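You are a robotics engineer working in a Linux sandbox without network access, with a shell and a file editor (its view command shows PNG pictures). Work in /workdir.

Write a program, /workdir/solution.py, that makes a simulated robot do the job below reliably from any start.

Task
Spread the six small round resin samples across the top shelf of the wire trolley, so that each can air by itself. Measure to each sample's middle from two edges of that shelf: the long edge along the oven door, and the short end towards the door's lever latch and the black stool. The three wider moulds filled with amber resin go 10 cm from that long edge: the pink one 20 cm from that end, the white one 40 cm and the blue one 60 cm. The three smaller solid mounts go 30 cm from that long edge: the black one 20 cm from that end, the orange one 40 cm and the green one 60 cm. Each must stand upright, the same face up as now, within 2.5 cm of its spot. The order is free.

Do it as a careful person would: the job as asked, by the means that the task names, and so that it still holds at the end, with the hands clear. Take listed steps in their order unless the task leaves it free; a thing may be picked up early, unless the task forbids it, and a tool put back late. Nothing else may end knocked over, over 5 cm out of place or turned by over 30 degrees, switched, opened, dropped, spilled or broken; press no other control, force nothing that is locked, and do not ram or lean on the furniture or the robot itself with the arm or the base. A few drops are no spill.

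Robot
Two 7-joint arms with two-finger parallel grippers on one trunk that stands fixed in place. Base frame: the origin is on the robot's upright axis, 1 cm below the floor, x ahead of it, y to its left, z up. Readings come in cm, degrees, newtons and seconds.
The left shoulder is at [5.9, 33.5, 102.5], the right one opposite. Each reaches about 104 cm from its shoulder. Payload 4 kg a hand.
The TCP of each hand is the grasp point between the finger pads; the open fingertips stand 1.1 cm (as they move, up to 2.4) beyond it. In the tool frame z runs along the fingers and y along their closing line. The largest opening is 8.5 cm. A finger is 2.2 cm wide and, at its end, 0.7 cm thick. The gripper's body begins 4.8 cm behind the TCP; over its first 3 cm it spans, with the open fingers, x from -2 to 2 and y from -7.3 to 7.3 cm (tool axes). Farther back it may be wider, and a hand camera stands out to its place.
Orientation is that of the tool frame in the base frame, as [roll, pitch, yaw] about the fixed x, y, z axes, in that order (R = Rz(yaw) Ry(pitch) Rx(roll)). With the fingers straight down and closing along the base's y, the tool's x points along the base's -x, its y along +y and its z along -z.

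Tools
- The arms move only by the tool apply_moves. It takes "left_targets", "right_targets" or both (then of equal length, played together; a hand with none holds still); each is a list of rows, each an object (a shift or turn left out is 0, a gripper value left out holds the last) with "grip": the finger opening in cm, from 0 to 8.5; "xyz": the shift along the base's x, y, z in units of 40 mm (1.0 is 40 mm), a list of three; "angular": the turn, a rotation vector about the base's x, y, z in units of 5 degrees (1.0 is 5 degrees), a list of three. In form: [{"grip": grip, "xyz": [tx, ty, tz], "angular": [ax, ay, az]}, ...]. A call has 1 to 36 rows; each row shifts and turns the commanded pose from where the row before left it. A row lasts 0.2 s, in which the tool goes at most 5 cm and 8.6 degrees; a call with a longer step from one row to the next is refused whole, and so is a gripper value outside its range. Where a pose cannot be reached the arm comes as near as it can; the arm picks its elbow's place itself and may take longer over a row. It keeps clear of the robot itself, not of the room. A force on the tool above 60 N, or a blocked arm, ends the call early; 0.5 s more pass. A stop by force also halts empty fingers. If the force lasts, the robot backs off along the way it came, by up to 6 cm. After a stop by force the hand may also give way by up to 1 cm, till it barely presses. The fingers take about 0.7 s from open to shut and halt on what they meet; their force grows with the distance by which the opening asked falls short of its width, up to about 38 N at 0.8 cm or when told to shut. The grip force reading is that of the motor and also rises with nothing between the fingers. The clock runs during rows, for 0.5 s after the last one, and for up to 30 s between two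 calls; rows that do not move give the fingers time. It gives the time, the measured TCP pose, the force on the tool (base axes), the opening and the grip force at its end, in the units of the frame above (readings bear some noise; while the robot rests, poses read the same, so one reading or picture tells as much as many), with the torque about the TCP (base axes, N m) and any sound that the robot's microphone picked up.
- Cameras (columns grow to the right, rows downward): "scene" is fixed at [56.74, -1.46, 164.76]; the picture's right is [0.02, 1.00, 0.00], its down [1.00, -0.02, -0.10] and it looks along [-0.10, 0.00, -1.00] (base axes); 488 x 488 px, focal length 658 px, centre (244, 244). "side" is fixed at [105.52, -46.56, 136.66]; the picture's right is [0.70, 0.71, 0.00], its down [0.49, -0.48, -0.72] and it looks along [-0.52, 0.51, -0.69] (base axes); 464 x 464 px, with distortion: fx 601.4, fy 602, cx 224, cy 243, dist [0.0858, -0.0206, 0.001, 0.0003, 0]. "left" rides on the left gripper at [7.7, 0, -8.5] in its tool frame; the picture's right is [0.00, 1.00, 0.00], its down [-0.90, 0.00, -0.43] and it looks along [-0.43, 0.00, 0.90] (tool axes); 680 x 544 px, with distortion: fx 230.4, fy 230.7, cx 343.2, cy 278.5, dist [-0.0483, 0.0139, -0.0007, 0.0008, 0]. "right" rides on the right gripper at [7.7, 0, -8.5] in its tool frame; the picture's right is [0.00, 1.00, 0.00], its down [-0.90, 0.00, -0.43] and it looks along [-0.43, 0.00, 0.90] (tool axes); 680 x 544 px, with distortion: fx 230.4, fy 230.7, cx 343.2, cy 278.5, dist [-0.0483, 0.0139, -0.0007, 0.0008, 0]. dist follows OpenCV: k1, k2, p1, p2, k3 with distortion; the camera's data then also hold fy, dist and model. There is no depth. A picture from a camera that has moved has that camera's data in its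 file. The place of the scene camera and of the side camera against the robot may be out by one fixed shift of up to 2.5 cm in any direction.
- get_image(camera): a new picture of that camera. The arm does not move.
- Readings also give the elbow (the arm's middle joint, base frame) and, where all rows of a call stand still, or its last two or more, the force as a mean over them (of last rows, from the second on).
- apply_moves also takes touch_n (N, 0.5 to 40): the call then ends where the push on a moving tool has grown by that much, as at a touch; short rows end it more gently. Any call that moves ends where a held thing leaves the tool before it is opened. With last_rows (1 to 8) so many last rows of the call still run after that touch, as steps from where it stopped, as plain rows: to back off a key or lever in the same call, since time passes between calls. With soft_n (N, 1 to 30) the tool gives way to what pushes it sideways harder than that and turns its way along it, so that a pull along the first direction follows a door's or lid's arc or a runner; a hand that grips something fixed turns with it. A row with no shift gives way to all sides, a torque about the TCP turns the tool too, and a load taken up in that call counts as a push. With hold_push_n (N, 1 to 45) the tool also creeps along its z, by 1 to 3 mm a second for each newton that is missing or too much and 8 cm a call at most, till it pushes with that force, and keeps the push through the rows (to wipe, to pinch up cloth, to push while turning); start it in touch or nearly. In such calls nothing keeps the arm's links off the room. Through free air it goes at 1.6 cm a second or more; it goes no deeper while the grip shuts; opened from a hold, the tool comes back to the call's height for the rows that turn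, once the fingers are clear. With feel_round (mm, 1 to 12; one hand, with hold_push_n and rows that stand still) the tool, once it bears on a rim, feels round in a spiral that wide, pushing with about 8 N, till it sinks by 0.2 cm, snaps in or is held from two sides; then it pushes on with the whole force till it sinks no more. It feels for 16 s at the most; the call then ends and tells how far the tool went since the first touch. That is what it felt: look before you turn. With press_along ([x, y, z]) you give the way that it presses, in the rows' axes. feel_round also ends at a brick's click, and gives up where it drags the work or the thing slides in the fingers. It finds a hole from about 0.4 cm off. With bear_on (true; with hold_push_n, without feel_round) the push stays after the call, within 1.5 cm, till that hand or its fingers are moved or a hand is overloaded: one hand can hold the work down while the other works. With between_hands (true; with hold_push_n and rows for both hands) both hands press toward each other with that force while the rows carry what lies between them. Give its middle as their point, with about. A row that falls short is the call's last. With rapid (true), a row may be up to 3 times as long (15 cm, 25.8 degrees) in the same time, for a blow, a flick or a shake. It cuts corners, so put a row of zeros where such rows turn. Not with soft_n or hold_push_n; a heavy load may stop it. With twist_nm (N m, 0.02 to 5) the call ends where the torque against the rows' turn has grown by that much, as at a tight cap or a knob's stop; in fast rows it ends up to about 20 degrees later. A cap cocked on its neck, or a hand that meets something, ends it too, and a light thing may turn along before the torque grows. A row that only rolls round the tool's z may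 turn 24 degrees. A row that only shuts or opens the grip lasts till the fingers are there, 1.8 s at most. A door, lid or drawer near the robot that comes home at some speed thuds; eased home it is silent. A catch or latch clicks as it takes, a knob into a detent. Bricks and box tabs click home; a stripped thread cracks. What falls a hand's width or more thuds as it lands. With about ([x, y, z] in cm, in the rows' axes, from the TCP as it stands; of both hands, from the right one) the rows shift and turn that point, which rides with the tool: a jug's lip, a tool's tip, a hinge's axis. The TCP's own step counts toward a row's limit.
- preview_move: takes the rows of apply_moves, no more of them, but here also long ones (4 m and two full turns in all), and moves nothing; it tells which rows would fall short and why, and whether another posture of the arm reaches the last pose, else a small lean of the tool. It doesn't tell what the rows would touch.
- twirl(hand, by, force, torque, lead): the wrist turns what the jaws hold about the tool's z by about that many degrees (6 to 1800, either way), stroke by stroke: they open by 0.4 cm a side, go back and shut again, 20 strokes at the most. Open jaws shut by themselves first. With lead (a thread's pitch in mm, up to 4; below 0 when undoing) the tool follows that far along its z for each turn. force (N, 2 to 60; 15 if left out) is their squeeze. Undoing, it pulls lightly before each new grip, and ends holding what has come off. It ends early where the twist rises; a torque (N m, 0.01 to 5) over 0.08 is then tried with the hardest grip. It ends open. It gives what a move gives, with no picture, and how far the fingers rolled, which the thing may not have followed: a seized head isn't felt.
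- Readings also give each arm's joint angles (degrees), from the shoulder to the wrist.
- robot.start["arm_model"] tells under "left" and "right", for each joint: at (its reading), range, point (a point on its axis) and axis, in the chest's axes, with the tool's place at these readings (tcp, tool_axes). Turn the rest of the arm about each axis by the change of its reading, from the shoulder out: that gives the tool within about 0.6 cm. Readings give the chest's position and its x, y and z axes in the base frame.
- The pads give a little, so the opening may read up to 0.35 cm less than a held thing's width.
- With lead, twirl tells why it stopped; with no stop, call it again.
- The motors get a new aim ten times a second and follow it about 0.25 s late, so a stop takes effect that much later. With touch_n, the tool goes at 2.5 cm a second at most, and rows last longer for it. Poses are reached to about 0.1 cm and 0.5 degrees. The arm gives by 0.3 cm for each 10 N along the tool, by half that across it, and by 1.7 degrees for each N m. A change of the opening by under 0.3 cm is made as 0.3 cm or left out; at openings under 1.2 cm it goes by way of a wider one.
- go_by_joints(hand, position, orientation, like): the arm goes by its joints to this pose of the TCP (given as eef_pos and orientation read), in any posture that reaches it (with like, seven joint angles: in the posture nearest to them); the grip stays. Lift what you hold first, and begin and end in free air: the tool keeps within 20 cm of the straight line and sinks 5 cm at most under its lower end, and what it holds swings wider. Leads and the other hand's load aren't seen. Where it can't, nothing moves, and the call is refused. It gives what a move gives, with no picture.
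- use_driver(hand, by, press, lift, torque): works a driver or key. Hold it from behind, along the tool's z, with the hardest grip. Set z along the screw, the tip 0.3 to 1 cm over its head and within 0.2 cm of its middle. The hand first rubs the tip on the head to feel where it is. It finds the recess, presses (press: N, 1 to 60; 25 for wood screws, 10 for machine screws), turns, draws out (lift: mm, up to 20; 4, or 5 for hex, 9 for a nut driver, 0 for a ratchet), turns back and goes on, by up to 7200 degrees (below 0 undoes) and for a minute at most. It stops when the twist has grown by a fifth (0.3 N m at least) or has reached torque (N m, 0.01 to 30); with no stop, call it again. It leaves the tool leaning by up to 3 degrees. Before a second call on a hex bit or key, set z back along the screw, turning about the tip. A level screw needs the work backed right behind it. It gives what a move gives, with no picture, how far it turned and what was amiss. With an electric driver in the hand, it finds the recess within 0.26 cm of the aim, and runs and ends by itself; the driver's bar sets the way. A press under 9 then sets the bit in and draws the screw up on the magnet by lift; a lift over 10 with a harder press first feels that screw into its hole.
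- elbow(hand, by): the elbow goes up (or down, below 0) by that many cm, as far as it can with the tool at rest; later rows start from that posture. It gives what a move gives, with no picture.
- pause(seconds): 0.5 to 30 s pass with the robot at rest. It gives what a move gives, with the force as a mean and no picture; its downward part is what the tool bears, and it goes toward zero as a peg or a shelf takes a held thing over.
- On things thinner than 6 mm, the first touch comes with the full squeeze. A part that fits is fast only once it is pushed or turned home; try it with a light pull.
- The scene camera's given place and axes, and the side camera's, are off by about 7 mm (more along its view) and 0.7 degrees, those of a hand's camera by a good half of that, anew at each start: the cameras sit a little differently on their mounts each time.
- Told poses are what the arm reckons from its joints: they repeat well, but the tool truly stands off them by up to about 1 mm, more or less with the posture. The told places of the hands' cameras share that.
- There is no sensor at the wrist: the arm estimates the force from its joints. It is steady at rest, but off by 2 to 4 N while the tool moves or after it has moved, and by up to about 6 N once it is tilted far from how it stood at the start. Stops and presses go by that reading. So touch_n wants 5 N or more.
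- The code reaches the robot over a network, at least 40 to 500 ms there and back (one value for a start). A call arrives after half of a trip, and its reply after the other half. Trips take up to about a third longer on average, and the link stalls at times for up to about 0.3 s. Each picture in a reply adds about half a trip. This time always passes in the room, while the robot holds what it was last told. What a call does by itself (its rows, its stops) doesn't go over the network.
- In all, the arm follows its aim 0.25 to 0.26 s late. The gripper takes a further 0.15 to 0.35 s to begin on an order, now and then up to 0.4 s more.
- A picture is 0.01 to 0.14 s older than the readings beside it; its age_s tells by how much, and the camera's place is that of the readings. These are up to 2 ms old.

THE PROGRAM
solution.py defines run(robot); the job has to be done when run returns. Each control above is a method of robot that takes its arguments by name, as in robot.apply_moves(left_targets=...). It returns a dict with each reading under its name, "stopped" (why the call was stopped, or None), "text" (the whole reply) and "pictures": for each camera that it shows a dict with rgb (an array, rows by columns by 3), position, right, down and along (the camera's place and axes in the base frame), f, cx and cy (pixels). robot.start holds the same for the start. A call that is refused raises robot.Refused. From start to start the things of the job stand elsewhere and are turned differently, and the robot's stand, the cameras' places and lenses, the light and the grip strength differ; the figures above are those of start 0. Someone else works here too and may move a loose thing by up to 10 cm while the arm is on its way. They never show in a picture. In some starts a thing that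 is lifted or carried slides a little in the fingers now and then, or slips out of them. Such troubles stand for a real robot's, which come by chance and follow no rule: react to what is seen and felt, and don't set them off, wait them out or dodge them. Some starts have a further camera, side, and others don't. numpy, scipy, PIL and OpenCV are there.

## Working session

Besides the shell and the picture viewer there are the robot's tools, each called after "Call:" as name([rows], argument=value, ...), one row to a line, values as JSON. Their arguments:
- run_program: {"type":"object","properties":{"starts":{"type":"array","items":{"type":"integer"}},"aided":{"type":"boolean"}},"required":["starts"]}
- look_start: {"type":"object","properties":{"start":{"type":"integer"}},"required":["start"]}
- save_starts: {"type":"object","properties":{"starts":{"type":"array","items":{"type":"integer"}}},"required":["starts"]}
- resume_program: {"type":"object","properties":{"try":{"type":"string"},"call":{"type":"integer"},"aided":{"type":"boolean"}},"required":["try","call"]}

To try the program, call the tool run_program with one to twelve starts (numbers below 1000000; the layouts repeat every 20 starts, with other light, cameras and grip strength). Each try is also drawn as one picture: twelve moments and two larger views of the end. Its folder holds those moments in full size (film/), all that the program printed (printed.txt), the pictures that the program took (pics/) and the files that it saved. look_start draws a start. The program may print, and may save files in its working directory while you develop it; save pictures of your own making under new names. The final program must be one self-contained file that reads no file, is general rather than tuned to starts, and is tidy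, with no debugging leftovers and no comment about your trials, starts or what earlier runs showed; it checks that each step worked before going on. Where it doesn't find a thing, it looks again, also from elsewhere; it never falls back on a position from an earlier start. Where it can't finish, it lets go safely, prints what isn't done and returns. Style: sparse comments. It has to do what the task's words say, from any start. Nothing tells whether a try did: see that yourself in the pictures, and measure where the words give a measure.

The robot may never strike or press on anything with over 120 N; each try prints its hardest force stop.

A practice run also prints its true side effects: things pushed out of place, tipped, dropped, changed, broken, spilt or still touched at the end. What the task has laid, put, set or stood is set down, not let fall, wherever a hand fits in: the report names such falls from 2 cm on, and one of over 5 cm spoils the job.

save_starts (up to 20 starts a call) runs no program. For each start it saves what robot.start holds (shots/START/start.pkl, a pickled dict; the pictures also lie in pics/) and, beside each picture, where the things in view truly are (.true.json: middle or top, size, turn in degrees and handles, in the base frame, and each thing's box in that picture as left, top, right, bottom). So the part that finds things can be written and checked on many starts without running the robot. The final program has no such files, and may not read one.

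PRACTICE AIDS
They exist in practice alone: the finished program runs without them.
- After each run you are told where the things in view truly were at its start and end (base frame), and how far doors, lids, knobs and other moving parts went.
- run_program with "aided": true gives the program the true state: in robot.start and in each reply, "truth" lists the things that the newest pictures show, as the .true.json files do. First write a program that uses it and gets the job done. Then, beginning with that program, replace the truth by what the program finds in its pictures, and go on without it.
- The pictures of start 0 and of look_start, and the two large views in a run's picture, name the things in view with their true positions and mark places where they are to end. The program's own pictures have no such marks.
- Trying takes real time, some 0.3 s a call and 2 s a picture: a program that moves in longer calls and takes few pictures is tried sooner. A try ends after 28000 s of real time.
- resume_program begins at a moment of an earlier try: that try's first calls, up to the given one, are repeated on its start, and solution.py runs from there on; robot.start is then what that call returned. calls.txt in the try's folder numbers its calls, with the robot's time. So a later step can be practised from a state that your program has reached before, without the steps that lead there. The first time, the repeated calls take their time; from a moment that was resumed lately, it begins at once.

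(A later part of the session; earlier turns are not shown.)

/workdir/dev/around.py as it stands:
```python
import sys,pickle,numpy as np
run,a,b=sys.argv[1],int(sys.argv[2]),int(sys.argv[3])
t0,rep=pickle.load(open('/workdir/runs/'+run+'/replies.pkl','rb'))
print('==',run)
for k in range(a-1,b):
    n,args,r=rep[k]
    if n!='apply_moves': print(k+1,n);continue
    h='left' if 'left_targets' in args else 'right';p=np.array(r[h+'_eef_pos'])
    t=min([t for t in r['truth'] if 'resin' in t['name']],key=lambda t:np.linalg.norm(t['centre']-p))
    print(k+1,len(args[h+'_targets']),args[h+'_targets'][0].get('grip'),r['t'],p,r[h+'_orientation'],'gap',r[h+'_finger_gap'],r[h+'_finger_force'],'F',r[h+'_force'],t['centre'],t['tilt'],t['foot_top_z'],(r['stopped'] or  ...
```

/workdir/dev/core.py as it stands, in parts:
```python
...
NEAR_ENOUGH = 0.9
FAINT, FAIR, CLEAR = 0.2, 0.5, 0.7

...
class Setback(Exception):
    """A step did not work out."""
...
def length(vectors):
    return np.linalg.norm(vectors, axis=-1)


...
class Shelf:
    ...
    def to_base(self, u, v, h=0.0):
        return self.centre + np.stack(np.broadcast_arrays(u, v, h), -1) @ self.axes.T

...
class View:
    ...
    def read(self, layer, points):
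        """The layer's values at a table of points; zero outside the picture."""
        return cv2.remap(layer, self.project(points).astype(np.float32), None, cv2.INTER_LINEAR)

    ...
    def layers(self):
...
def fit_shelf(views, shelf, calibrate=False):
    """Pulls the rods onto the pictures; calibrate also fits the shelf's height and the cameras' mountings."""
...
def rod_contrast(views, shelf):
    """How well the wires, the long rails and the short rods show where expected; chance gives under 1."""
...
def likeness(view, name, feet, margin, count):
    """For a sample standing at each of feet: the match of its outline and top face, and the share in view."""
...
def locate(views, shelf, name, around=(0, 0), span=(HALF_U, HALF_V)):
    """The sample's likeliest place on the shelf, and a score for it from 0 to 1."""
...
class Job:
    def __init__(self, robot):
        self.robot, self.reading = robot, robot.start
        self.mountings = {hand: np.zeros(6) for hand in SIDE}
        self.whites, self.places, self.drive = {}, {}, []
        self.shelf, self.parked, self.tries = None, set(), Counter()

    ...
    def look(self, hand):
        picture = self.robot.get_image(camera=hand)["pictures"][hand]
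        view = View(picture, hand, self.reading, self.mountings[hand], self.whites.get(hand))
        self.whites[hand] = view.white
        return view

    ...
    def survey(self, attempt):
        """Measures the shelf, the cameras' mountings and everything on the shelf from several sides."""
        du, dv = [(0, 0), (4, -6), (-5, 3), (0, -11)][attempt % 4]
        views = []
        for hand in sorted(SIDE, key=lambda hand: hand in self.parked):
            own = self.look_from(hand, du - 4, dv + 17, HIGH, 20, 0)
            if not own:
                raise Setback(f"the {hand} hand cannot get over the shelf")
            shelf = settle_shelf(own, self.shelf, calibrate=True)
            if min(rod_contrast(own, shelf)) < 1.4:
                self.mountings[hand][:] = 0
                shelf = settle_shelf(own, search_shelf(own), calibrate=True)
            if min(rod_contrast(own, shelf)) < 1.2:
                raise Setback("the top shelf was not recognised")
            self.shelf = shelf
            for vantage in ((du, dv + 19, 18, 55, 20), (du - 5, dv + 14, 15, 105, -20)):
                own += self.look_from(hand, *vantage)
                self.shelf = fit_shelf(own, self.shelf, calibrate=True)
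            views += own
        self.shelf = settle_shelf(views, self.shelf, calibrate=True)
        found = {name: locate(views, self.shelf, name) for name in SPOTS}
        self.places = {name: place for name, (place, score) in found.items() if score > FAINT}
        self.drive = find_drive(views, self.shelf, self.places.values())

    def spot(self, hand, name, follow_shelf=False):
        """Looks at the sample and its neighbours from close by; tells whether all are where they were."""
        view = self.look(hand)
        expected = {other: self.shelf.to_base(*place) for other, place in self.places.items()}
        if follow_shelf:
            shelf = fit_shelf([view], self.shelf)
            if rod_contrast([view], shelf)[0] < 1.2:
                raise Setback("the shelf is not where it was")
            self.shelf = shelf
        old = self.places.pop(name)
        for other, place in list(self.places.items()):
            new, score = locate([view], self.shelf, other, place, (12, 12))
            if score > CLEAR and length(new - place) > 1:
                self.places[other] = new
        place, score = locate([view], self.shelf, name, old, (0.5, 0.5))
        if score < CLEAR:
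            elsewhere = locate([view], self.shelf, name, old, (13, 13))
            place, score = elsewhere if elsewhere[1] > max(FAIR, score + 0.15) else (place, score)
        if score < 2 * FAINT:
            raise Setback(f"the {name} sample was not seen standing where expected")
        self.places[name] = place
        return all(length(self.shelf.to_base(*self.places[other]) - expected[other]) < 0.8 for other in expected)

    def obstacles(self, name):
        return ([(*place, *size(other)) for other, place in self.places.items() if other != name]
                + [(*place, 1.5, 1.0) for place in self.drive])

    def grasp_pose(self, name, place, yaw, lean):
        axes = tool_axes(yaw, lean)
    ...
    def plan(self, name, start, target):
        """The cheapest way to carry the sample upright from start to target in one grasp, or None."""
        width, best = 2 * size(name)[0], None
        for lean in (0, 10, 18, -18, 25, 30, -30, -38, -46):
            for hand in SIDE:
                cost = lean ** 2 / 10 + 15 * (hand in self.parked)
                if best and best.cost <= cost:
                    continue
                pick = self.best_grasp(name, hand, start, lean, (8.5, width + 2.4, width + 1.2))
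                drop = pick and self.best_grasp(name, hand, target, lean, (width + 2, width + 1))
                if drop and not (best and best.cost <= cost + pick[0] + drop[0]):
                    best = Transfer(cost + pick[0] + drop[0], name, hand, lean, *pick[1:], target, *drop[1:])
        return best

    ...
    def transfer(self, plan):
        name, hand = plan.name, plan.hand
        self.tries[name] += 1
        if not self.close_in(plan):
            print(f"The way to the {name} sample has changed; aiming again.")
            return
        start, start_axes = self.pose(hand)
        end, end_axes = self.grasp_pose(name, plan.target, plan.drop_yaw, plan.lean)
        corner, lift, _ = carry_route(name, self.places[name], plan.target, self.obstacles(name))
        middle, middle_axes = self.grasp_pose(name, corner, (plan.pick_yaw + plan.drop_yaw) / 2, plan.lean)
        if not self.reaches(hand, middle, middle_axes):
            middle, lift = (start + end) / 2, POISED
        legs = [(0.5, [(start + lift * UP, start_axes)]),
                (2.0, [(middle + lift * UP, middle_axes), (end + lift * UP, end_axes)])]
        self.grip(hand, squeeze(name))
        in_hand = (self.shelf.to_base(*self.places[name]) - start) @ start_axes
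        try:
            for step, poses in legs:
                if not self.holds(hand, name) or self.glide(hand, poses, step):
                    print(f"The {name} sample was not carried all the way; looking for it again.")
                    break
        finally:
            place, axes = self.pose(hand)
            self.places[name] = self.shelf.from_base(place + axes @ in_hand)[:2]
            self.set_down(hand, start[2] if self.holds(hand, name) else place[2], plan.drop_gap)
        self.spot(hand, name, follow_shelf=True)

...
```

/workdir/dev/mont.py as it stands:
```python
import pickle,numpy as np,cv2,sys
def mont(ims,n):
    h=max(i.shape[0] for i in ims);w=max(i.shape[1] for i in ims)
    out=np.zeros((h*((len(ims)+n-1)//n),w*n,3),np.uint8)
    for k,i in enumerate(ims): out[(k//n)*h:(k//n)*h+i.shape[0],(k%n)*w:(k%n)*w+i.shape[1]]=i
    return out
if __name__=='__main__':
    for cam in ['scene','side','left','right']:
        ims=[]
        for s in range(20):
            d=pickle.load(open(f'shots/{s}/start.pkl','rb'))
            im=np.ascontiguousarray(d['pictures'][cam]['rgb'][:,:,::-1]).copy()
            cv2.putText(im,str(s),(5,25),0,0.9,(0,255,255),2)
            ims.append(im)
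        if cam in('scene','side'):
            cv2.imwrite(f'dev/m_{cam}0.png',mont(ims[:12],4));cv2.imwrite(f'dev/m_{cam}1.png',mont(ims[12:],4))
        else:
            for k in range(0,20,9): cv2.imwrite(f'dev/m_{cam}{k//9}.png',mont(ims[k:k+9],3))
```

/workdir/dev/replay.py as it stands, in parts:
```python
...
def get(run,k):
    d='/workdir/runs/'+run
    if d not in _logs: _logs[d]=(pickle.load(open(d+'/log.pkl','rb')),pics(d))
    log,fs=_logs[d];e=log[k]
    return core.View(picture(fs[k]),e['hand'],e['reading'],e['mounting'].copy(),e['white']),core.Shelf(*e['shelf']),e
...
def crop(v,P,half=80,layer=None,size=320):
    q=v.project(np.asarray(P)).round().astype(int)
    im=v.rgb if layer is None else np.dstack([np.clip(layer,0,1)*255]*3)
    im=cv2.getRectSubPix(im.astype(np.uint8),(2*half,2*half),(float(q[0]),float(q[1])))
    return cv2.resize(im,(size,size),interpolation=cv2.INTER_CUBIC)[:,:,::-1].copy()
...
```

```bash
cd /workdir/dev && grep -v "other\|glide" ../runs/011_start101/printed.txt | grep "PLAN\|orange\|Looking" | cut -c1-100 | head -50; grep -v "other\|glide" ../runs/011_start101/printed.txt | grep -B3 "Looking" | grep "look " | head -12
```

```text
   locate orange 6 [ 0.04 -3.  ] 0.91
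PLAN [10.0, 'orange', 'right', 10, 22.5, 8.5, [-9.6, 1.6], 31.2, 5.1] shelf [58.59 17.36 57.9 ] -9.1
   locate orange 1 [ 0.01 -3.03] 1.00
   locate orange 1 [-0.39 -3.43] 0.00
   locate orange 1 [ 6.6  -4.88] 0.96
The way to the orange sample has changed; aiming again.
PLAN [15.0, 'black', 'left', 0, 13.5, 8.5, [-9.6, -18.4], -19.1, 5.1] shelf [58.68 17.36 57.9 ] -9.1
PLAN [0.0, 'white', 'left', 0, 15.9, 8.5, [9.6, 1.6], 5.5, 6.2] shelf [58.41 17.38 57.9 ] -9.12 driv
PLAN [0.0, 'green', 'left', 0, -8.9, 8.5, [-9.6, 21.6], 28.2, 5.1] shelf [58.5  17.34 57.9 ] -9.18 d
PLAN [10.5, 'orange', 'left', 0, 104.4, 8.5, [-9.6, 1.6], 3.4, 5.1] shelf [58.51 17.43 57.9 ] -9.21 
   locate orange 1 [ 6.67 -4.99] 0.20
   locate orange 1 [ 6.67 -4.99] 0.20
Looking again: the orange sample was not seen standing where expected.
   locate orange 6 [ 6.74 -5.05] 0.93
PLAN [19.5, 'orange', 'left', 0, 104.2, 8.5, [-9.6, 1.6], 63.3, 5.1] shelf [58.57 17.33 57.86] -9.16
   locate orange 1 [ 6.79 -5.07] 0.19
   locate orange 1 [ 6.79 -5.07] 0.19
Looking again: the orange sample was not seen standing where expected.
   locate orange 6 [ 6.74 -5.02] 0.90
PLAN [19.5, 'orange', 'left', 0, 104.3, 8.5, [-9.6, 1.6], 63.3, 5.1] shelf [58.57 17.36 57.88] -9.17
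   locate orange 1 [ 6.7  -5.01] 0.21
   locate orange 1 [ 6.7  -5.01] 0.21
Looking again: the orange sample was not seen standing where expected.
   locate orange 6 [ 6.72 -5.04] 0.94
PLAN [16.5, 'orange', 'left', 0, 104.2, 8.5, [-9.6, 1.6], 123.3, 5.1] shelf [58.56 17.35 57.86] -9.2
   locate orange 1 [ 6.54 -5.16] 0.22
   locate orange 1 [ 6.54 -5.16] 0.22
Looking again: the orange sample was not seen standing where expected.
   locate orange 6 [ 6.71 -5.02] 0.91
PLAN [16.5, 'orange', 'left', 0, 104.2, 8.5, [-9.6, 1.6], 123.3, 5.1] shelf [58.57 17.35 57.88] -9.1
   locate orange 1 [ 6.76 -5.03] 0.20
   locate orange 1 [ 6.75 -5.02] 0.20
Looking again: the orange sample was not seen standing where expected.
   locate orange 6 [ 6.74 -5.05] 0.91
PLAN [25.5, 'orange', 'left', 0, 104.2, 8.5, [-9.6, 1.6], 3.2, 5.1] shelf [58.56 17.33 57.83] -9.12 
   locate orange 1 [ 6.72 -5.  ] 0.21
   locate orange 1 [ 6.72 -5.  ] 0.21
Looking again: the orange sample was not seen standing where expected.
   locate orange 6 [ 6.71 -5.02] 0.91
PLAN [25.5, 'orange', 'left', 0, 104.3, 8.5, [-9.6, 1.6], 3.3, 5.1] shelf [58.57 17.38 57.86] -9.18 
   locate orange 1 [ 6.71 -5.01] 0.20
   locate orange 1 [ 6.72 -5.01] 0.20
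Looking again: the orange sample was not seen standing where expected.
   locate orange 6 [ 6.72 -5.04] 0.95
PLAN [19.5, 'orange', 'left', 0, 104.2, 8.5, [-9.6, 1.6], 63.3, 5.1] shelf [58.58 17.36 57.88] -9.13
   locate orange 1 [ 6.74 -5.07] 0.20
   locate orange 1 [ 6.74 -5.07] 0.20
Looking again: the orange sample was not seen standing where expected.
   locate orange 6 [ 6.7 -5. ] 0.90
PLAN [19.5, 'orange', 'left', 0, 104.3, 8.5, [-9.6, 1.6], 63.3, 5.1] shelf [58.58 17.36 57.87] -9.14
   look 20 left
   look 27 left
   look 34 left
   look 41 left
   look 48 left
   look 55 left
   look 62 left
   look 69 left
   look 76 left
   look 83 left
   look 90 left
   look 97 left
```

```bash
cd /workdir/dev && python - <<'E'
from replay import *
ims=[]
for run,k,n,pl in [('011_start101',20,'orange',(6.72,-5.03)),('011_start101',41,'orange',(6.72,-5.03))]:
    v,s,e=get(run,k);P=s.to_base(*pl,1.0)
    print([x[0].round(2) for x in core.likeness(v,n,s.to_base(*pl)[None],0.2,32)],v.white)
    ims+=[cv2.resize((v.rgb*(0.6+0.4*v.free[...,None])).astype(np.uint8)[:,:,::-1],(400,320)),crop(v,P,60),crop(v,P,60,layer=v.layers[n])]
cv2.imwrite('t.png',mont(ims,3))
E
```

```text
[np.float32(0.2), np.float32(1.0), np.float32(1.0)] [123.16221  118.82844  104.165565]
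[np.float32(0.2), np.float32(1.0), np.float32(1.0)] [123.16221  118.82844  104.165565]
```

View /workdir/dev/t.png

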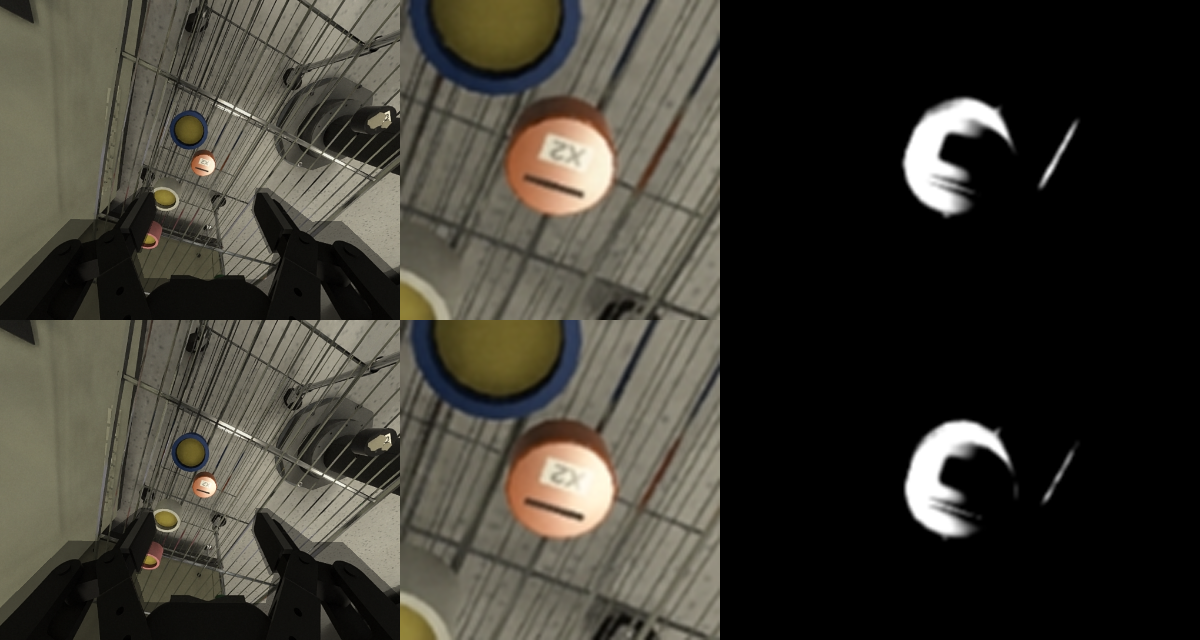

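```bash
cd /workdir/dev && python - <<'E'
s=open('core.py').read()
def rep(a,b):
    global s
    assert s.count(a)==1,(s.count(a),a)
    s=s.replace(a,b)
def between(a,b,new):
    global s
    i=s.index(a);j=s.index(b,i);s=s[:i]+new+s[j:]
rep("        self.whites, self.places, self.drive = {}, {}, []\n","        self.whites, self.places, self.missed, self.drive = {}, {}, {}, []\n")
between("    def spot(","    def obstacles",'''    def spot(self, hand, name, follow_shelf=False):
        """Looks at the sample and its neighbours from close by; tells whether all are where they were."""
        view, shelf_seen = self.look(hand), True
        expected = {other: self.shelf.to_base(*place) for other, place in self.places.items()}
        if follow_shelf:
            shelf = fit_shelf([view], self.shelf)
            shelf_seen = rod_contrast([view], shelf)[0] > 1.2
            if shelf_seen:
                self.shelf = shelf
        for other in set(self.places) - {name}:
            place, score = locate([view], self.shelf, other, self.places[other], (12, 12))
            if score > CLEAR and length(place - self.places[other]) > 1:
                self.places[other] = place
        place, score = locate([view], self.shelf, name, self.places[name], (0.5, 0.5))
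        if score < CLEAR:
            elsewhere = locate([view], self.shelf, name, self.places[name], (13, 13))
            if elsewhere[1] > max(score, FAIR) + 0.12:
                place, score = elsewhere
        if shelf_seen and score > FAIR:
            self.places[name] = place
        # Glare can hide a sample: a survey that finds it again where it was missed overrules this view.
        elif name not in self.missed or length(self.missed[name] - expected[name]) > 0.8:
            self.missed[name] = expected[name]
            del self.places[name]
            raise Setback(f"the {name} sample was not seen standing where expected")
        return all(length(self.shelf.to_base(*self.places[other]) - expected[other]) < 0.8 for other in expected)

''')
rep("FAINT, FAIR, CLEAR = 0.2, 0.5, 0.7","FAINT, FAIR, CLEAR = 0.2, 0.38, 0.7")
rep("15 * (hand in self.parked)\n","15 * (hand in self.parked) + 8 * self.tries[name, hand, lean] ** 2\n")
rep("        self.tries[name] += 1\n","        self.tries.update([name, (name, hand, plan.lean)])\n")
rep("[(0, 0), (4, -6), (-5, 3), (0, -11)][attempt % 4]","[(0, 0), (4, -6), (-5, 3), (0, -11), (8, 2), (-9, -14)][attempt % 6]")
open('core.py','w').write(s)
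E
cat core.py wrap.py > ../solution.py; python around.py 011_start104 38 46; head -8 ../runs/011_start108/calls.txt
```

```text
== 011_start104
38 get_image
39 1 2.5 113.6 [59.06 26.32 60.69] [-180.0, -0.2, -167.4] gap 3.2 20.3 F [1.1, -0.2, -0.3] [59.1, 26.4, 58.9] 0 [58.0, 59.8] 
40 4 None 115.3 [59.06 26.37 62.21] [-179.9, -0.2, -167.3] gap 3.2 20.2 F [1.0, 1.0, -1.7] [59.1, 26.4, 60.4] 0 [59.5, 61.3] 
41 17 None 120.0 [46.55 -0.99 62.21] [179.6, 0.4, 160.1] gap 2.2 0.1 F [1.7, 1.3, 2.7] [47.9, 1.6, 59.3] 16 [57.8, 60.7] ): the held thing left the tool;
42 1 5.140000000000001 121.6 [46.56 -0.94 62.13] [179.7, 0.4, 160.1] gap 5.16 0.0 F [2.2, 0.5, 0.4] [48.1, 1.9, 58.9] 0 [58.0, 59.8] 
43 5 None 123.5 [46.61 -0.92 66.99] [179.7, 0.4, 160.1] gap 5.16 0.0 F [1.6, 1.5, -2.4] [48.1, 1.9, 58.9] 0 [58.0, 59.8] 
44 get_image
45 2 None 125.8 [48.05  1.86 67.62] [-179.9, 0.2, 162.9] gap 5.16 0.0 F [0.5, 0.3, -1.7] [48.1, 1.9, 58.9] 0 [58.0, 59.8] 
46 1 8.5 127.4 [48.05  1.86 67.58] [180.0, 0.2, 163.4] gap 8.52 0.0 F [0.8, 0.6, -1.0] [48.1, 1.9, 58.9] 0 [58.0, 59.8] 
1 19.5 s go_by_joints
2 20.7 s apply_moves
3 25.1 s go_by_joints
4 28.5 s apply_moves
5 29.0 s get_image
6 34.5 s apply_moves
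7 34.9 s get_image
8 39.2 s apply_moves
```

Call:
run_program(starts=[101,112,113,114,115,116,117,118,119,120,121,122], aided=true)

```text
start 101: the program ran to its end; ended at 232 s after 111 calls; force stops 0; side effects: none; picture: runs/012_start101/film.png
truly, at the start (base frame, cm): filled resin mould middle [70.3, 27.1, 59.1], turned -6.0 degrees; wire trolley top shelf top [58.6, 17.4, 57.8], turned -9.0 degrees; filled resin mould middle [50.5, 30.3, 59.1], turned -6.0 degrees; filled resin mould middle [67.1, 7.4, 59.1], turned -6.0 degrees; resin mount middle [60.2, 27.2, 58.7], turned -6.0 degrees; resin mount middle [58.1, 14.4, 58.7], turned -6.0 degrees; resin mount middle [56.6, 5.5, 58.7], turned -6.0 degrees; flash drive middle [53.6, -13.2, 58.3], turned -6.0 degrees
truly, at the end (base frame, cm): filled resin mould middle [65.3, -2.3, 59.1], turned -31.0 degrees; wire trolley top shelf top [58.6, 17.4, 57.8], turned -9.0 degrees; filled resin mould middle [68.3, 17.4, 59.1], turned -16.0 degrees; filled resin mould middle [71.6, 37.2, 59.1], turned 21.0 degrees; resin mount middle [46.1, 0.7, 58.7], turned -38.0 degrees; resin mount middle [49.2, 20.5, 58.7], turned 3.0 degrees; resin mount middle [52.5, 40.1, 58.7], turned 31.0 degrees
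truly, parts that move: bake oven door turns from 0 (shut) to 100 (open) degrees: 0 at the start, 0 to 0 on the way, 0 at the end

start 112: the program ran to its end; ended at 242 s after 117 calls; force stops 0; side effects: none; picture: runs/012_start112/film.png
truly, at the start (base frame, cm): filled resin mould middle [55.8, 21.2, 60.1], turned 6.0 degrees; wire trolley top shelf top [46.4, 9.2, 58.8], turned 3.0 degrees; filled resin mould middle [35.9, 20.2, 60.1], turned 6.0 degrees; filled resin mould middle [56.8, 1.2, 60.1], turned 6.0 degrees; resin mount middle [45.9, 19.2, 59.7], turned 6.0 degrees; resin mount middle [46.6, 6.2, 59.7], turned 6.0 degrees; resin mount middle [47.0, -2.8, 59.7], turned 6.0 degrees; flash drive middle [48.0, -21.8, 59.3], turned 6.0 degrees
truly, at the end (base frame, cm): filled resin mould middle [57.1, -8.6, 60.1], turned -15.0 degrees; wire trolley top shelf top [46.4, 9.2, 58.8], turned 3.0 degrees; filled resin mould middle [56.0, 11.4, 60.1], turned -13.0 degrees; filled resin mould middle [54.9, 31.4, 60.1], turned 37.0 degrees; resin mount middle [37.7, -9.6, 59.7], turned -9.0 degrees; resin mount middle [36.7, 10.4, 59.7], turned 18.0 degrees; resin mount middle [35.7, 30.2, 59.7], turned 35.0 degrees; flash drive middle [48.0, -21.8, 59.3], turned 6.0 degrees

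start 113: the program ran to its end; ended at 315 s after 138 calls; force stops 0; side effects: none; picture: runs/012_start113/film.png
truly, at the start (base frame, cm): filled resin mould middle [70.7, 17.8, 58.8], turned 2.0 degrees; wire trolley top shelf top [60.5, 6.5, 57.5], turned -1.0 degrees; filled resin mould middle [50.7, 18.2, 58.8], turned 2.0 degrees; filled resin mould middle [70.3, -2.2, 58.8], turned 2.0 degrees; resin mount middle [60.7, 16.5, 58.4], turned 2.0 degrees; resin mount middle [60.4, 3.5, 58.4], turned 2.0 degrees; resin mount middle [60.2, -5.5, 58.4], turned 2.0 degrees; flash drive middle [59.9, -24.5, 58.0], turned 2.0 degrees; bake oven door latch middle [100.2, -16.6, 84.2], turned to 0.0 degrees (shut 0.0, open 90.0)
truly, at the end (base frame, cm): filled resin mould middle [69.8, -12.0, 58.8], turned -19.0 degrees; wire trolley top shelf top [60.5, 6.5, 57.5], turned -1.0 degrees; filled resin mould middle [70.2, 7.9, 58.8], turned -1.0 degrees; filled resin mould middle [70.6, 27.9, 58.8], turned 26.0 degrees; resin mount middle [50.4, -11.7, 58.4], turned -76.0 degrees; resin mount middle [50.9, 8.3, 58.4], turned 11.0 degrees; resin mount middle [51.1, 28.2, 58.4], turned 31.0 degrees; flash drive middle [59.9, -24.5, 58.0], turned 2.0 degrees
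truly, parts that move: bake oven door latch turns from 0 (shut) to 90 (open) degrees: 0 at the start, 0 to 0 on the way, 0 at the end; bake oven door turns from 0 (shut) to 100 (open) degrees: 0 at the start, 0 to 0 on the way, 0 at the end

start 114: the program ran to its end; ended at 234 s after 125 calls; force stops 0; side effects: none; picture: runs/012_start114/film.png
truly, at the start (base frame, cm): filled resin mould middle [53.8, 16.1, 59.1], turned 5.0 degrees; wire trolley top shelf top [44.2, 4.3, 57.8], turned 2.0 degrees; filled resin mould middle [33.8, 15.5, 59.1], turned 5.0 degrees; filled resin mould middle [54.4, -3.9, 59.1], turned 5.0 degrees; resin mount middle [43.9, 14.3, 58.7], turned 5.0 degrees; resin mount middle [44.2, 1.3, 58.7], turned 5.0 degrees; resin mount middle [44.5, -7.6, 58.7], turned 5.0 degrees; flash drive middle [45.1, -26.6, 58.3], turned 5.0 degrees
truly, at the end (base frame, cm): filled resin mould middle [54.4, -13.7, 59.1], turned -22.0 degrees; wire trolley top shelf top [44.2, 4.3, 57.8], turned 2.0 degrees; filled resin mould middle [53.8, 6.3, 59.1], turned -15.0 degrees; filled resin mould middle [52.9, 26.3, 59.1], turned 35.0 degrees; resin mount middle [35.2, -14.3, 58.7], turned -12.0 degrees; resin mount middle [34.5, 5.7, 58.7], turned 16.0 degrees; resin mount middle [33.7, 25.6, 58.7], turned 43.0 degrees; flash drive middle [45.1, -26.6, 58.3], turned 5.0 degrees

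start 115: the program ran to its end; ended at 246 s after 112 calls; force stops 0; side effects: none; picture: runs/012_start115/film.png
truly, at the start (base frame, cm): filled resin mould middle [69.2, 33.9, 60.2], turned 6.0 degrees; wire trolley top shelf top [59.6, 22.0, 58.9], turned 2.0 degrees; filled resin mould middle [49.2, 33.1, 60.2], turned 6.0 degrees; filled resin mould middle [70.0, 13.9, 60.2], turned 6.0 degrees; resin mount middle [59.2, 32.0, 59.8], turned 6.0 degrees; resin mount middle [59.7, 19.0, 59.8], turned 6.0 degrees; resin mount middle [60.1, 10.0, 59.8], turned 6.0 degrees; flash drive middle [60.9, -8.9, 59.4], turned 6.0 degrees
truly, at the end (base frame, cm): filled resin mould middle [70.1, 4.0, 60.2], turned -19.0 degrees; wire trolley top shelf top [59.6, 22.0, 58.9], turned 2.0 degrees; filled resin mould middle [69.3, 24.0, 60.2], turned -2.0 degrees; filled resin mould middle [68.5, 43.9, 60.2], turned 33.0 degrees; resin mount middle [50.8, 3.1, 59.8], turned -26.0 degrees; resin mount middle [50.0, 23.3, 59.8], turned 14.0 degrees; resin mount middle [48.9, 43.1, 59.8], turned 42.0 degrees
truly, parts that move: bake oven door turns from 0 (shut) to 100 (open) degrees: 0 at the start, 0 to 0 on the way, 0 at the end

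start 116: the program ran to its end; ended at 246 s after 121 calls; force stops 0; side effects: none; picture: runs/012_start116/film.png
truly, at the start (base frame, cm): filled resin mould middle [74.8, 6.3, 59.6], turned -6.0 degrees; wire trolley top shelf top [63.0, -3.4, 58.3], turned -9.0 degrees; filled resin mould middle [55.0, 9.6, 59.6], turned -6.0 degrees; filled resin mould middle [71.5, -13.4, 59.6], turned -6.0 degrees; resin mount middle [64.7, 6.5, 59.2], turned -6.0 degrees; resin mount middle [62.5, -6.3, 59.2], turned -6.0 degrees; resin mount middle [61.1, -15.2, 59.2], turned -6.0 degrees; flash drive middle [58.0, -34.0, 58.8], turned -6.0 degrees; bake oven door latch middle [92.2, -26.8, 84.9], turned to 0.0 degrees (shut 0.0, open 90.0)
truly, at the end (base frame, cm): filled resin mould middle [69.4, -22.9, 59.6], turned -41.0 degrees; wire trolley top shelf top [63.0, -3.4, 58.3], turned -9.0 degrees; filled resin mould middle [72.8, -3.2, 59.6], turned -22.0 degrees; filled resin mould middle [76.1, 16.4, 59.6], turned 16.0 degrees; resin mount middle [50.4, -19.9, 59.2], turned -24.0 degrees; resin mount middle [53.8, -0.2, 59.2], turned 3.0 degrees; resin mount middle [57.1, 19.6, 59.2], turned 14.0 degrees; flash drive middle [58.0, -34.0, 58.8], turned -6.0 degrees
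truly, parts that move: bake oven door latch turns from 0 (shut) to 90 (open) degrees: 0 at the start, 0 to 0 on the way, 0 at the end; bake oven door turns from 0 (shut) to 100 (open) degrees: 0 at the start, 0 to 0 on the way, 0 at the end

start 117: the program ran to its end; ended at 228 s after 111 calls; force stops 0; side effects: none; picture: runs/012_start117/film.png
truly, at the start (base frame, cm): filled resin mould middle [70.6, 25.7, 59.1], turned 3.0 degrees; wire trolley top shelf top [60.4, 14.4, 57.8], turned -1.0 degrees; filled resin mould middle [50.6, 26.0, 59.1], turned 3.0 degrees; filled resin mould middle [70.3, 5.7, 59.1], turned 3.0 degrees; resin mount middle [60.6, 24.4, 58.7], turned 3.0 degrees; resin mount middle [60.4, 11.4, 58.7], turned 3.0 degrees; resin mount middle [60.2, 2.4, 58.7], turned 3.0 degrees; flash drive middle [59.9, -16.6, 58.3], turned 3.0 degrees
truly, at the end (base frame, cm): filled resin mould middle [69.8, -4.2, 59.1], turned -21.0 degrees; wire trolley top shelf top [60.4, 14.4, 57.8], turned -1.0 degrees; filled resin mould middle [70.4, 15.8, 59.1], turned -3.0 degrees; filled resin mould middle [70.4, 35.6, 59.1], turned 27.0 degrees; resin mount middle [50.3, -4.0, 58.7], turned -28.0 degrees; resin mount middle [50.8, 16.1, 58.7], turned 10.0 degrees; resin mount middle [51.1, 35.9, 58.7], turned 36.0 degrees
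truly, parts that move: bake oven door turns from 0 (shut) to 100 (open) degrees: 0 at the start, 0 to 0 on the way, 0 at the end; bake oven door latch turns from 0 (shut) to 90 (open) degrees: 0 at the start, 0 to 0 on the way, 0 at the end

start 118: the program ran to its end; ended at 254 s after 118 calls; force stops 0; side effects: none; picture: runs/012_start118/film.png
truly, at the start (base frame, cm): filled resin mould middle [75.5, 10.5, 59.8], turned -4.0 degrees; wire trolley top shelf top [64.1, 0.4, 58.5], turned -7.0 degrees; filled resin mould middle [55.6, 13.1, 59.8], turned -4.0 degrees; filled resin mould middle [72.9, -9.3, 59.8], turned -4.0 degrees; resin mount middle [65.4, 10.3, 59.4], turned -4.0 degrees; resin mount middle [63.7, -2.6, 59.4], turned -4.0 degrees; resin mount middle [62.6, -11.5, 59.4], turned -4.0 degrees; flash drive middle [60.1, -30.4, 59.0], turned -4.0 degrees
truly, at the end (base frame, cm): filled resin mould middle [71.3, -19.1, 59.8], turned -39.0 degrees; wire trolley top shelf top [64.1, 0.4, 58.5], turned -7.0 degrees; filled resin mould middle [73.8, 0.8, 59.8], turned -32.0 degrees; filled resin mould middle [76.3, 20.4, 59.8], turned 33.0 degrees; resin mount middle [52.3, -16.7, 59.4], turned -21.0 degrees; resin mount middle [54.9, 3.1, 59.4], turned 5.0 degrees; resin mount middle [57.1, 23.0, 59.4], turned 23.0 degrees; flash drive middle [60.1, -30.4, 59.0], turned -4.0 degrees

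start 119: the program ran to its end; ended at 260 s after 123 calls; force stops 0; side effects: none; picture: runs/012_start119/film.png
truly, at the start (base frame, cm): filled resin mould middle [66.3, 10.9, 60.5], turned 6.0 degrees; wire trolley top shelf top [56.9, -1.0, 59.2], turned 3.0 degrees; filled resin mould middle [46.3, 9.9, 60.5], turned 6.0 degrees; filled resin mould middle [67.3, -9.0, 60.5], turned 6.0 degrees; resin mount middle [56.4, 8.9, 60.1], turned 6.0 degrees; resin mount middle [57.0, -4.0, 60.1], turned 6.0 degrees; resin mount middle [57.5, -13.0, 60.1], turned 6.0 degrees; flash drive middle [58.4, -32.0, 59.6], turned 6.0 degrees
truly, at the end (base frame, cm): filled resin mould middle [67.5, -18.9, 60.5], turned -16.0 degrees; wire trolley top shelf top [56.9, -1.0, 59.2], turned 3.0 degrees; filled resin mould middle [66.4, 1.1, 60.5], turned -11.0 degrees; filled resin mould middle [65.6, 21.0, 60.5], turned 4.0 degrees; resin mount middle [48.3, -19.9, 60.1], turned -16.0 degrees; resin mount middle [47.3, 0.1, 60.1], turned 18.0 degrees; resin mount middle [46.2, 20.0, 60.1], turned 38.0 degrees; flash drive middle [58.4, -32.0, 59.6], turned 6.0 degrees
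truly, parts that move: bake oven door turns from 0 (shut) to 100 (open) degrees: 0 at the start, 0 to 0 on the way, 0 at the end; bake oven door latch turns from 0 (shut) to 90 (open) degrees: 0 at the start, 0 to 0 on the way, 0 at the end

start 120: the program ran to its end; ended at 235 s after 116 calls; force stops 0; side effects: none; picture: runs/012_start120/film.png
truly, at the start (base frame, cm): filled resin mould middle [69.1, 3.6, 60.5], turned 4.0 degrees; wire trolley top shelf top [59.2, -7.9, 59.2], turned 0.0 degrees; filled resin mould middle [49.1, 3.5, 60.5], turned 4.0 degrees; filled resin mould middle [69.2, -16.4, 60.5], turned 4.0 degrees; resin mount middle [59.1, 2.1, 60.1], turned 4.0 degrees; resin mount middle [59.2, -10.9, 60.1], turned 4.0 degrees; resin mount middle [59.2, -19.9, 60.1], turned 4.0 degrees; flash drive middle [59.4, -38.9, 59.7], turned 4.0 degrees; bake oven door middle [100.0, 37.3, 63.4], turned to 0.0 degrees (shut 0.0, open 100.0)
truly, at the end (base frame, cm): filled resin mould middle [68.7, -26.3, 60.5], turned -20.0 degrees; wire trolley top shelf top [59.2, -7.9, 59.2], turned 0.0 degrees; filled resin mould middle [68.8, -6.3, 60.5], turned -14.0 degrees; filled resin mould middle [68.8, 13.8, 60.5], turned 25.0 degrees; resin mount middle [49.4, -26.3, 60.1], turned -21.0 degrees; resin mount middle [49.6, -6.3, 60.1], turned 13.0 degrees; resin mount middle [49.7, 13.8, 60.1], turned 30.0 degrees; flash drive middle [59.4, -38.9, 59.7], turned 4.0 degrees
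truly, parts that move: bake oven door turns from 0 (shut) to 100 (open) degrees: 0 at the start, 0 to 0 on the way, 0 at the end

start 121: the program ran to its end; ended at 275 s after 130 calls; force stops 0; side effects: none; picture: runs/012_start121/film.png
truly, at the start (base frame, cm): filled resin mould middle [70.3, 27.1, 59.9], turned -6.0 degrees; wire trolley top shelf top [58.6, 17.4, 58.6], turned -9.0 degrees; filled resin mould middle [50.5, 30.3, 59.9], turned -6.0 degrees; filled resin mould middle [67.1, 7.4, 59.9], turned -6.0 degrees; resin mount middle [60.2, 27.2, 59.5], turned -6.0 degrees; resin mount middle [58.1, 14.4, 59.5], turned -6.0 degrees; resin mount middle [56.6, 5.5, 59.5], turned -6.0 degrees; flash drive middle [53.6, -13.2, 59.1], turned -6.0 degrees
truly, at the end (base frame, cm): filled resin mould middle [65.1, -2.2, 59.9], turned -32.0 degrees; wire trolley top shelf top [58.6, 17.4, 58.6], turned -9.0 degrees; filled resin mould middle [68.4, 17.4, 59.9], turned 57.0 degrees; filled resin mould middle [71.6, 37.2, 59.9], turned 21.0 degrees; resin mount middle [46.0, 0.9, 59.5], turned -30.0 degrees; resin mount middle [49.2, 20.7, 59.5], turned 3.0 degrees; resin mount middle [52.6, 40.3, 59.5], turned 31.0 degrees
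truly, parts that move: bake oven door turns from 0 (shut) to 100 (open) degrees: 0 at the start, 0 to 0 on the way, 0 at the end; bake oven door latch turns from 0 (shut) to 90 (open) degrees: 0 at the start, 0 to 0 on the way, 0 at the end

start 122: the program ran to its end; ended at 353 s after 172 calls; force stops 0; side effects: none; picture: runs/012_start122/film.png
truly, at the start (base frame, cm): filled resin mould middle [83.7, 14.0, 59.0], turned 2.0 degrees; wire trolley top shelf top [73.5, 2.7, 57.7], turned -1.0 degrees; filled resin mould middle [63.7, 14.3, 59.0], turned 2.0 degrees; filled resin mould middle [83.4, -6.0, 59.0], turned 2.0 degrees; resin mount middle [73.7, 12.7, 58.6], turned 2.0 degrees; resin mount middle [73.5, -0.3, 58.6], turned 2.0 degrees; resin mount middle [73.3, -9.3, 58.6], turned 2.0 degrees; flash drive middle [73.0, -28.3, 58.1], turned 2.0 degrees
truly, at the end (base frame, cm): filled resin mould middle [82.9, -15.9, 59.0], turned -21.0 degrees; wire trolley top shelf top [73.5, 2.7, 57.7], turned -1.0 degrees; filled resin mould middle [83.5, 4.1, 59.0], turned -15.0 degrees; filled resin mould middle [83.7, 23.9, 59.0], turned 8.0 degrees; resin mount middle [63.6, -15.4, 58.6], turned -24.0 degrees; resin mount middle [64.0, 4.5, 58.6], turned -9.0 degrees; resin mount middle [64.3, 24.9, 58.6], turned 88.0 degrees
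truly, parts that move: bake oven door turns from 0 (shut) to 100 (open) degrees: 0 at the start, 0 to 0 on the way, 0 at the end; bake oven door latch turns from 0 (shut) to 90 (open) degrees: 0 at the start, 0 to 0 on the way, 0 at the end
```

```bash
cd /workdir/dev && python check.py '012_*'
```

```text
012_start101 t=232 calls=111 Fmax 5 OK pin 0.3/0 whi 0.1/0 blu 0.2/0 bla 0.8/0 ora 0.7/0 gre 0.8/0 trolley 0.0
012_start112 t=242 calls=117 Fmax 5 OK pin 0.3/0 whi 0.3/0 blu 0.3/0 bla 0.8/0 ora 0.8/0 gre 0.8/0 trolley 0.0
       The way to the orange sample has changed; aiming again.
012_start113 t=315 calls=138 Fmax 4 OK pin 0.2/0 whi 0.2/0 blu 0.1/0 bla 0.7/0 ora 0.8/0 gre 0.6/0 trolley 0.0
       The way to the black sample has changed; aiming again.
       Looking again: the black sample was not seen standing where expected.
012_start114 t=234 calls=125 Fmax 4 OK pin 0.2/0 whi 0.2/0 blu 0.3/0 bla 0.9/0 ora 0.8/0 gre 0.6/0 trolley 0.0
       69 STOP stopped in row 16 (right hand): the held thing left the tool; the commanded pose is now the measured one
       40 slide mount [ 0.1 -0.  -0.3] tilt 0 gap 3.12
       69 slide mount [ 2.4 -4.6 -1.4] tilt 0 gap 2.47
       The green sample was not carried all the way; looking for it again.
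012_start115 t=245 calls=112 Fmax 3 OK pin 0.3/0 whi 0.2/0 blu 0.2/0 bla 0.9/0 ora 0.9/0 gre 0.6/0 trolley 0.0
012_start116 t=246 calls=121 Fmax 4 OK pin 0.3/0 whi 0.3/0 blu 0.2/0 bla 0.7/0 ora 0.9/0 gre 0.9/0 trolley 0.0
       The way to the green sample has changed; aiming again.
012_start117 t=228 calls=111 Fmax 4 OK pin 0.2/0 whi 0.4/0 blu 0.2/0 bla 0.7/0 ora 0.8/0 gre 0.8/0 trolley 0.0
012_start118 t=254 calls=118 Fmax 3 OK pin 0.1/0 whi 0.1/0 blu 0.1/0 bla 0.9/0 ora 1.0/0 gre 0.6/0 trolley 0.0
       The way to the white sample has changed; aiming again.
012_start119 t=260 calls=123 Fmax 5 OK pin 0.2/0 whi 0.1/0 blu 0.3/0 bla 0.9/0 ora 0.9/0 gre 0.8/0 trolley 0.0
       96 STOP stopped in row 5 (left hand): the held thing left the tool; the commanded pose is now the measured one
       96 slide mould [ 5.3 -2.2 -1.4] tilt 0 gap 3.36
       The blue sample was not carried all the way; looking for it again.
012_start120 t=235 calls=116 Fmax 4 OK pin 0.1/0 whi 0.1/0 blu 0.2/0 bla 0.6/0 ora 0.9/0 gre 1.1/0 trolley 0.0
       The way to the green sample has changed; aiming again.
012_start121 t=274 calls=130 Fmax 4 OK pin 0.2/0 whi 0.1/0 blu 0.2/0 bla 0.7/0 ora 0.7/0 gre 0.9/0 trolley 0.0
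       61 STOP stopped in row 6 (left hand): the held thing left the tool; the commanded pose is now the measured one
       61 slide mould [-8.   0.8 -1.4] tilt 0 gap 2.96
       The way to the black sample has changed; aiming again.
       The white sample was not carried all the way; looking for it again.
012_start122 t=353 calls=172 Fmax 5 OK pin 0.2/0 whi 0.4/0 blu 0.3/0 bla 0.9/0 ora 0.9/0 gre 1.0/0 trolley 0.0
       99 STOP stopped in row 5 (right hand): the held thing left the tool; the commanded pose is now the measured one
       60 slide mould [-0.  -0.2 -0.3] tilt 1 gap 3.84
       99 slide mount [ 0.5 -5.9 -1.4] tilt 0 gap 2.56
       The way to the black sample has changed; aiming again.
       Looking again: the green sample was not seen standing where expected.
       The green sample was not carried all the way; looking for it again.
```

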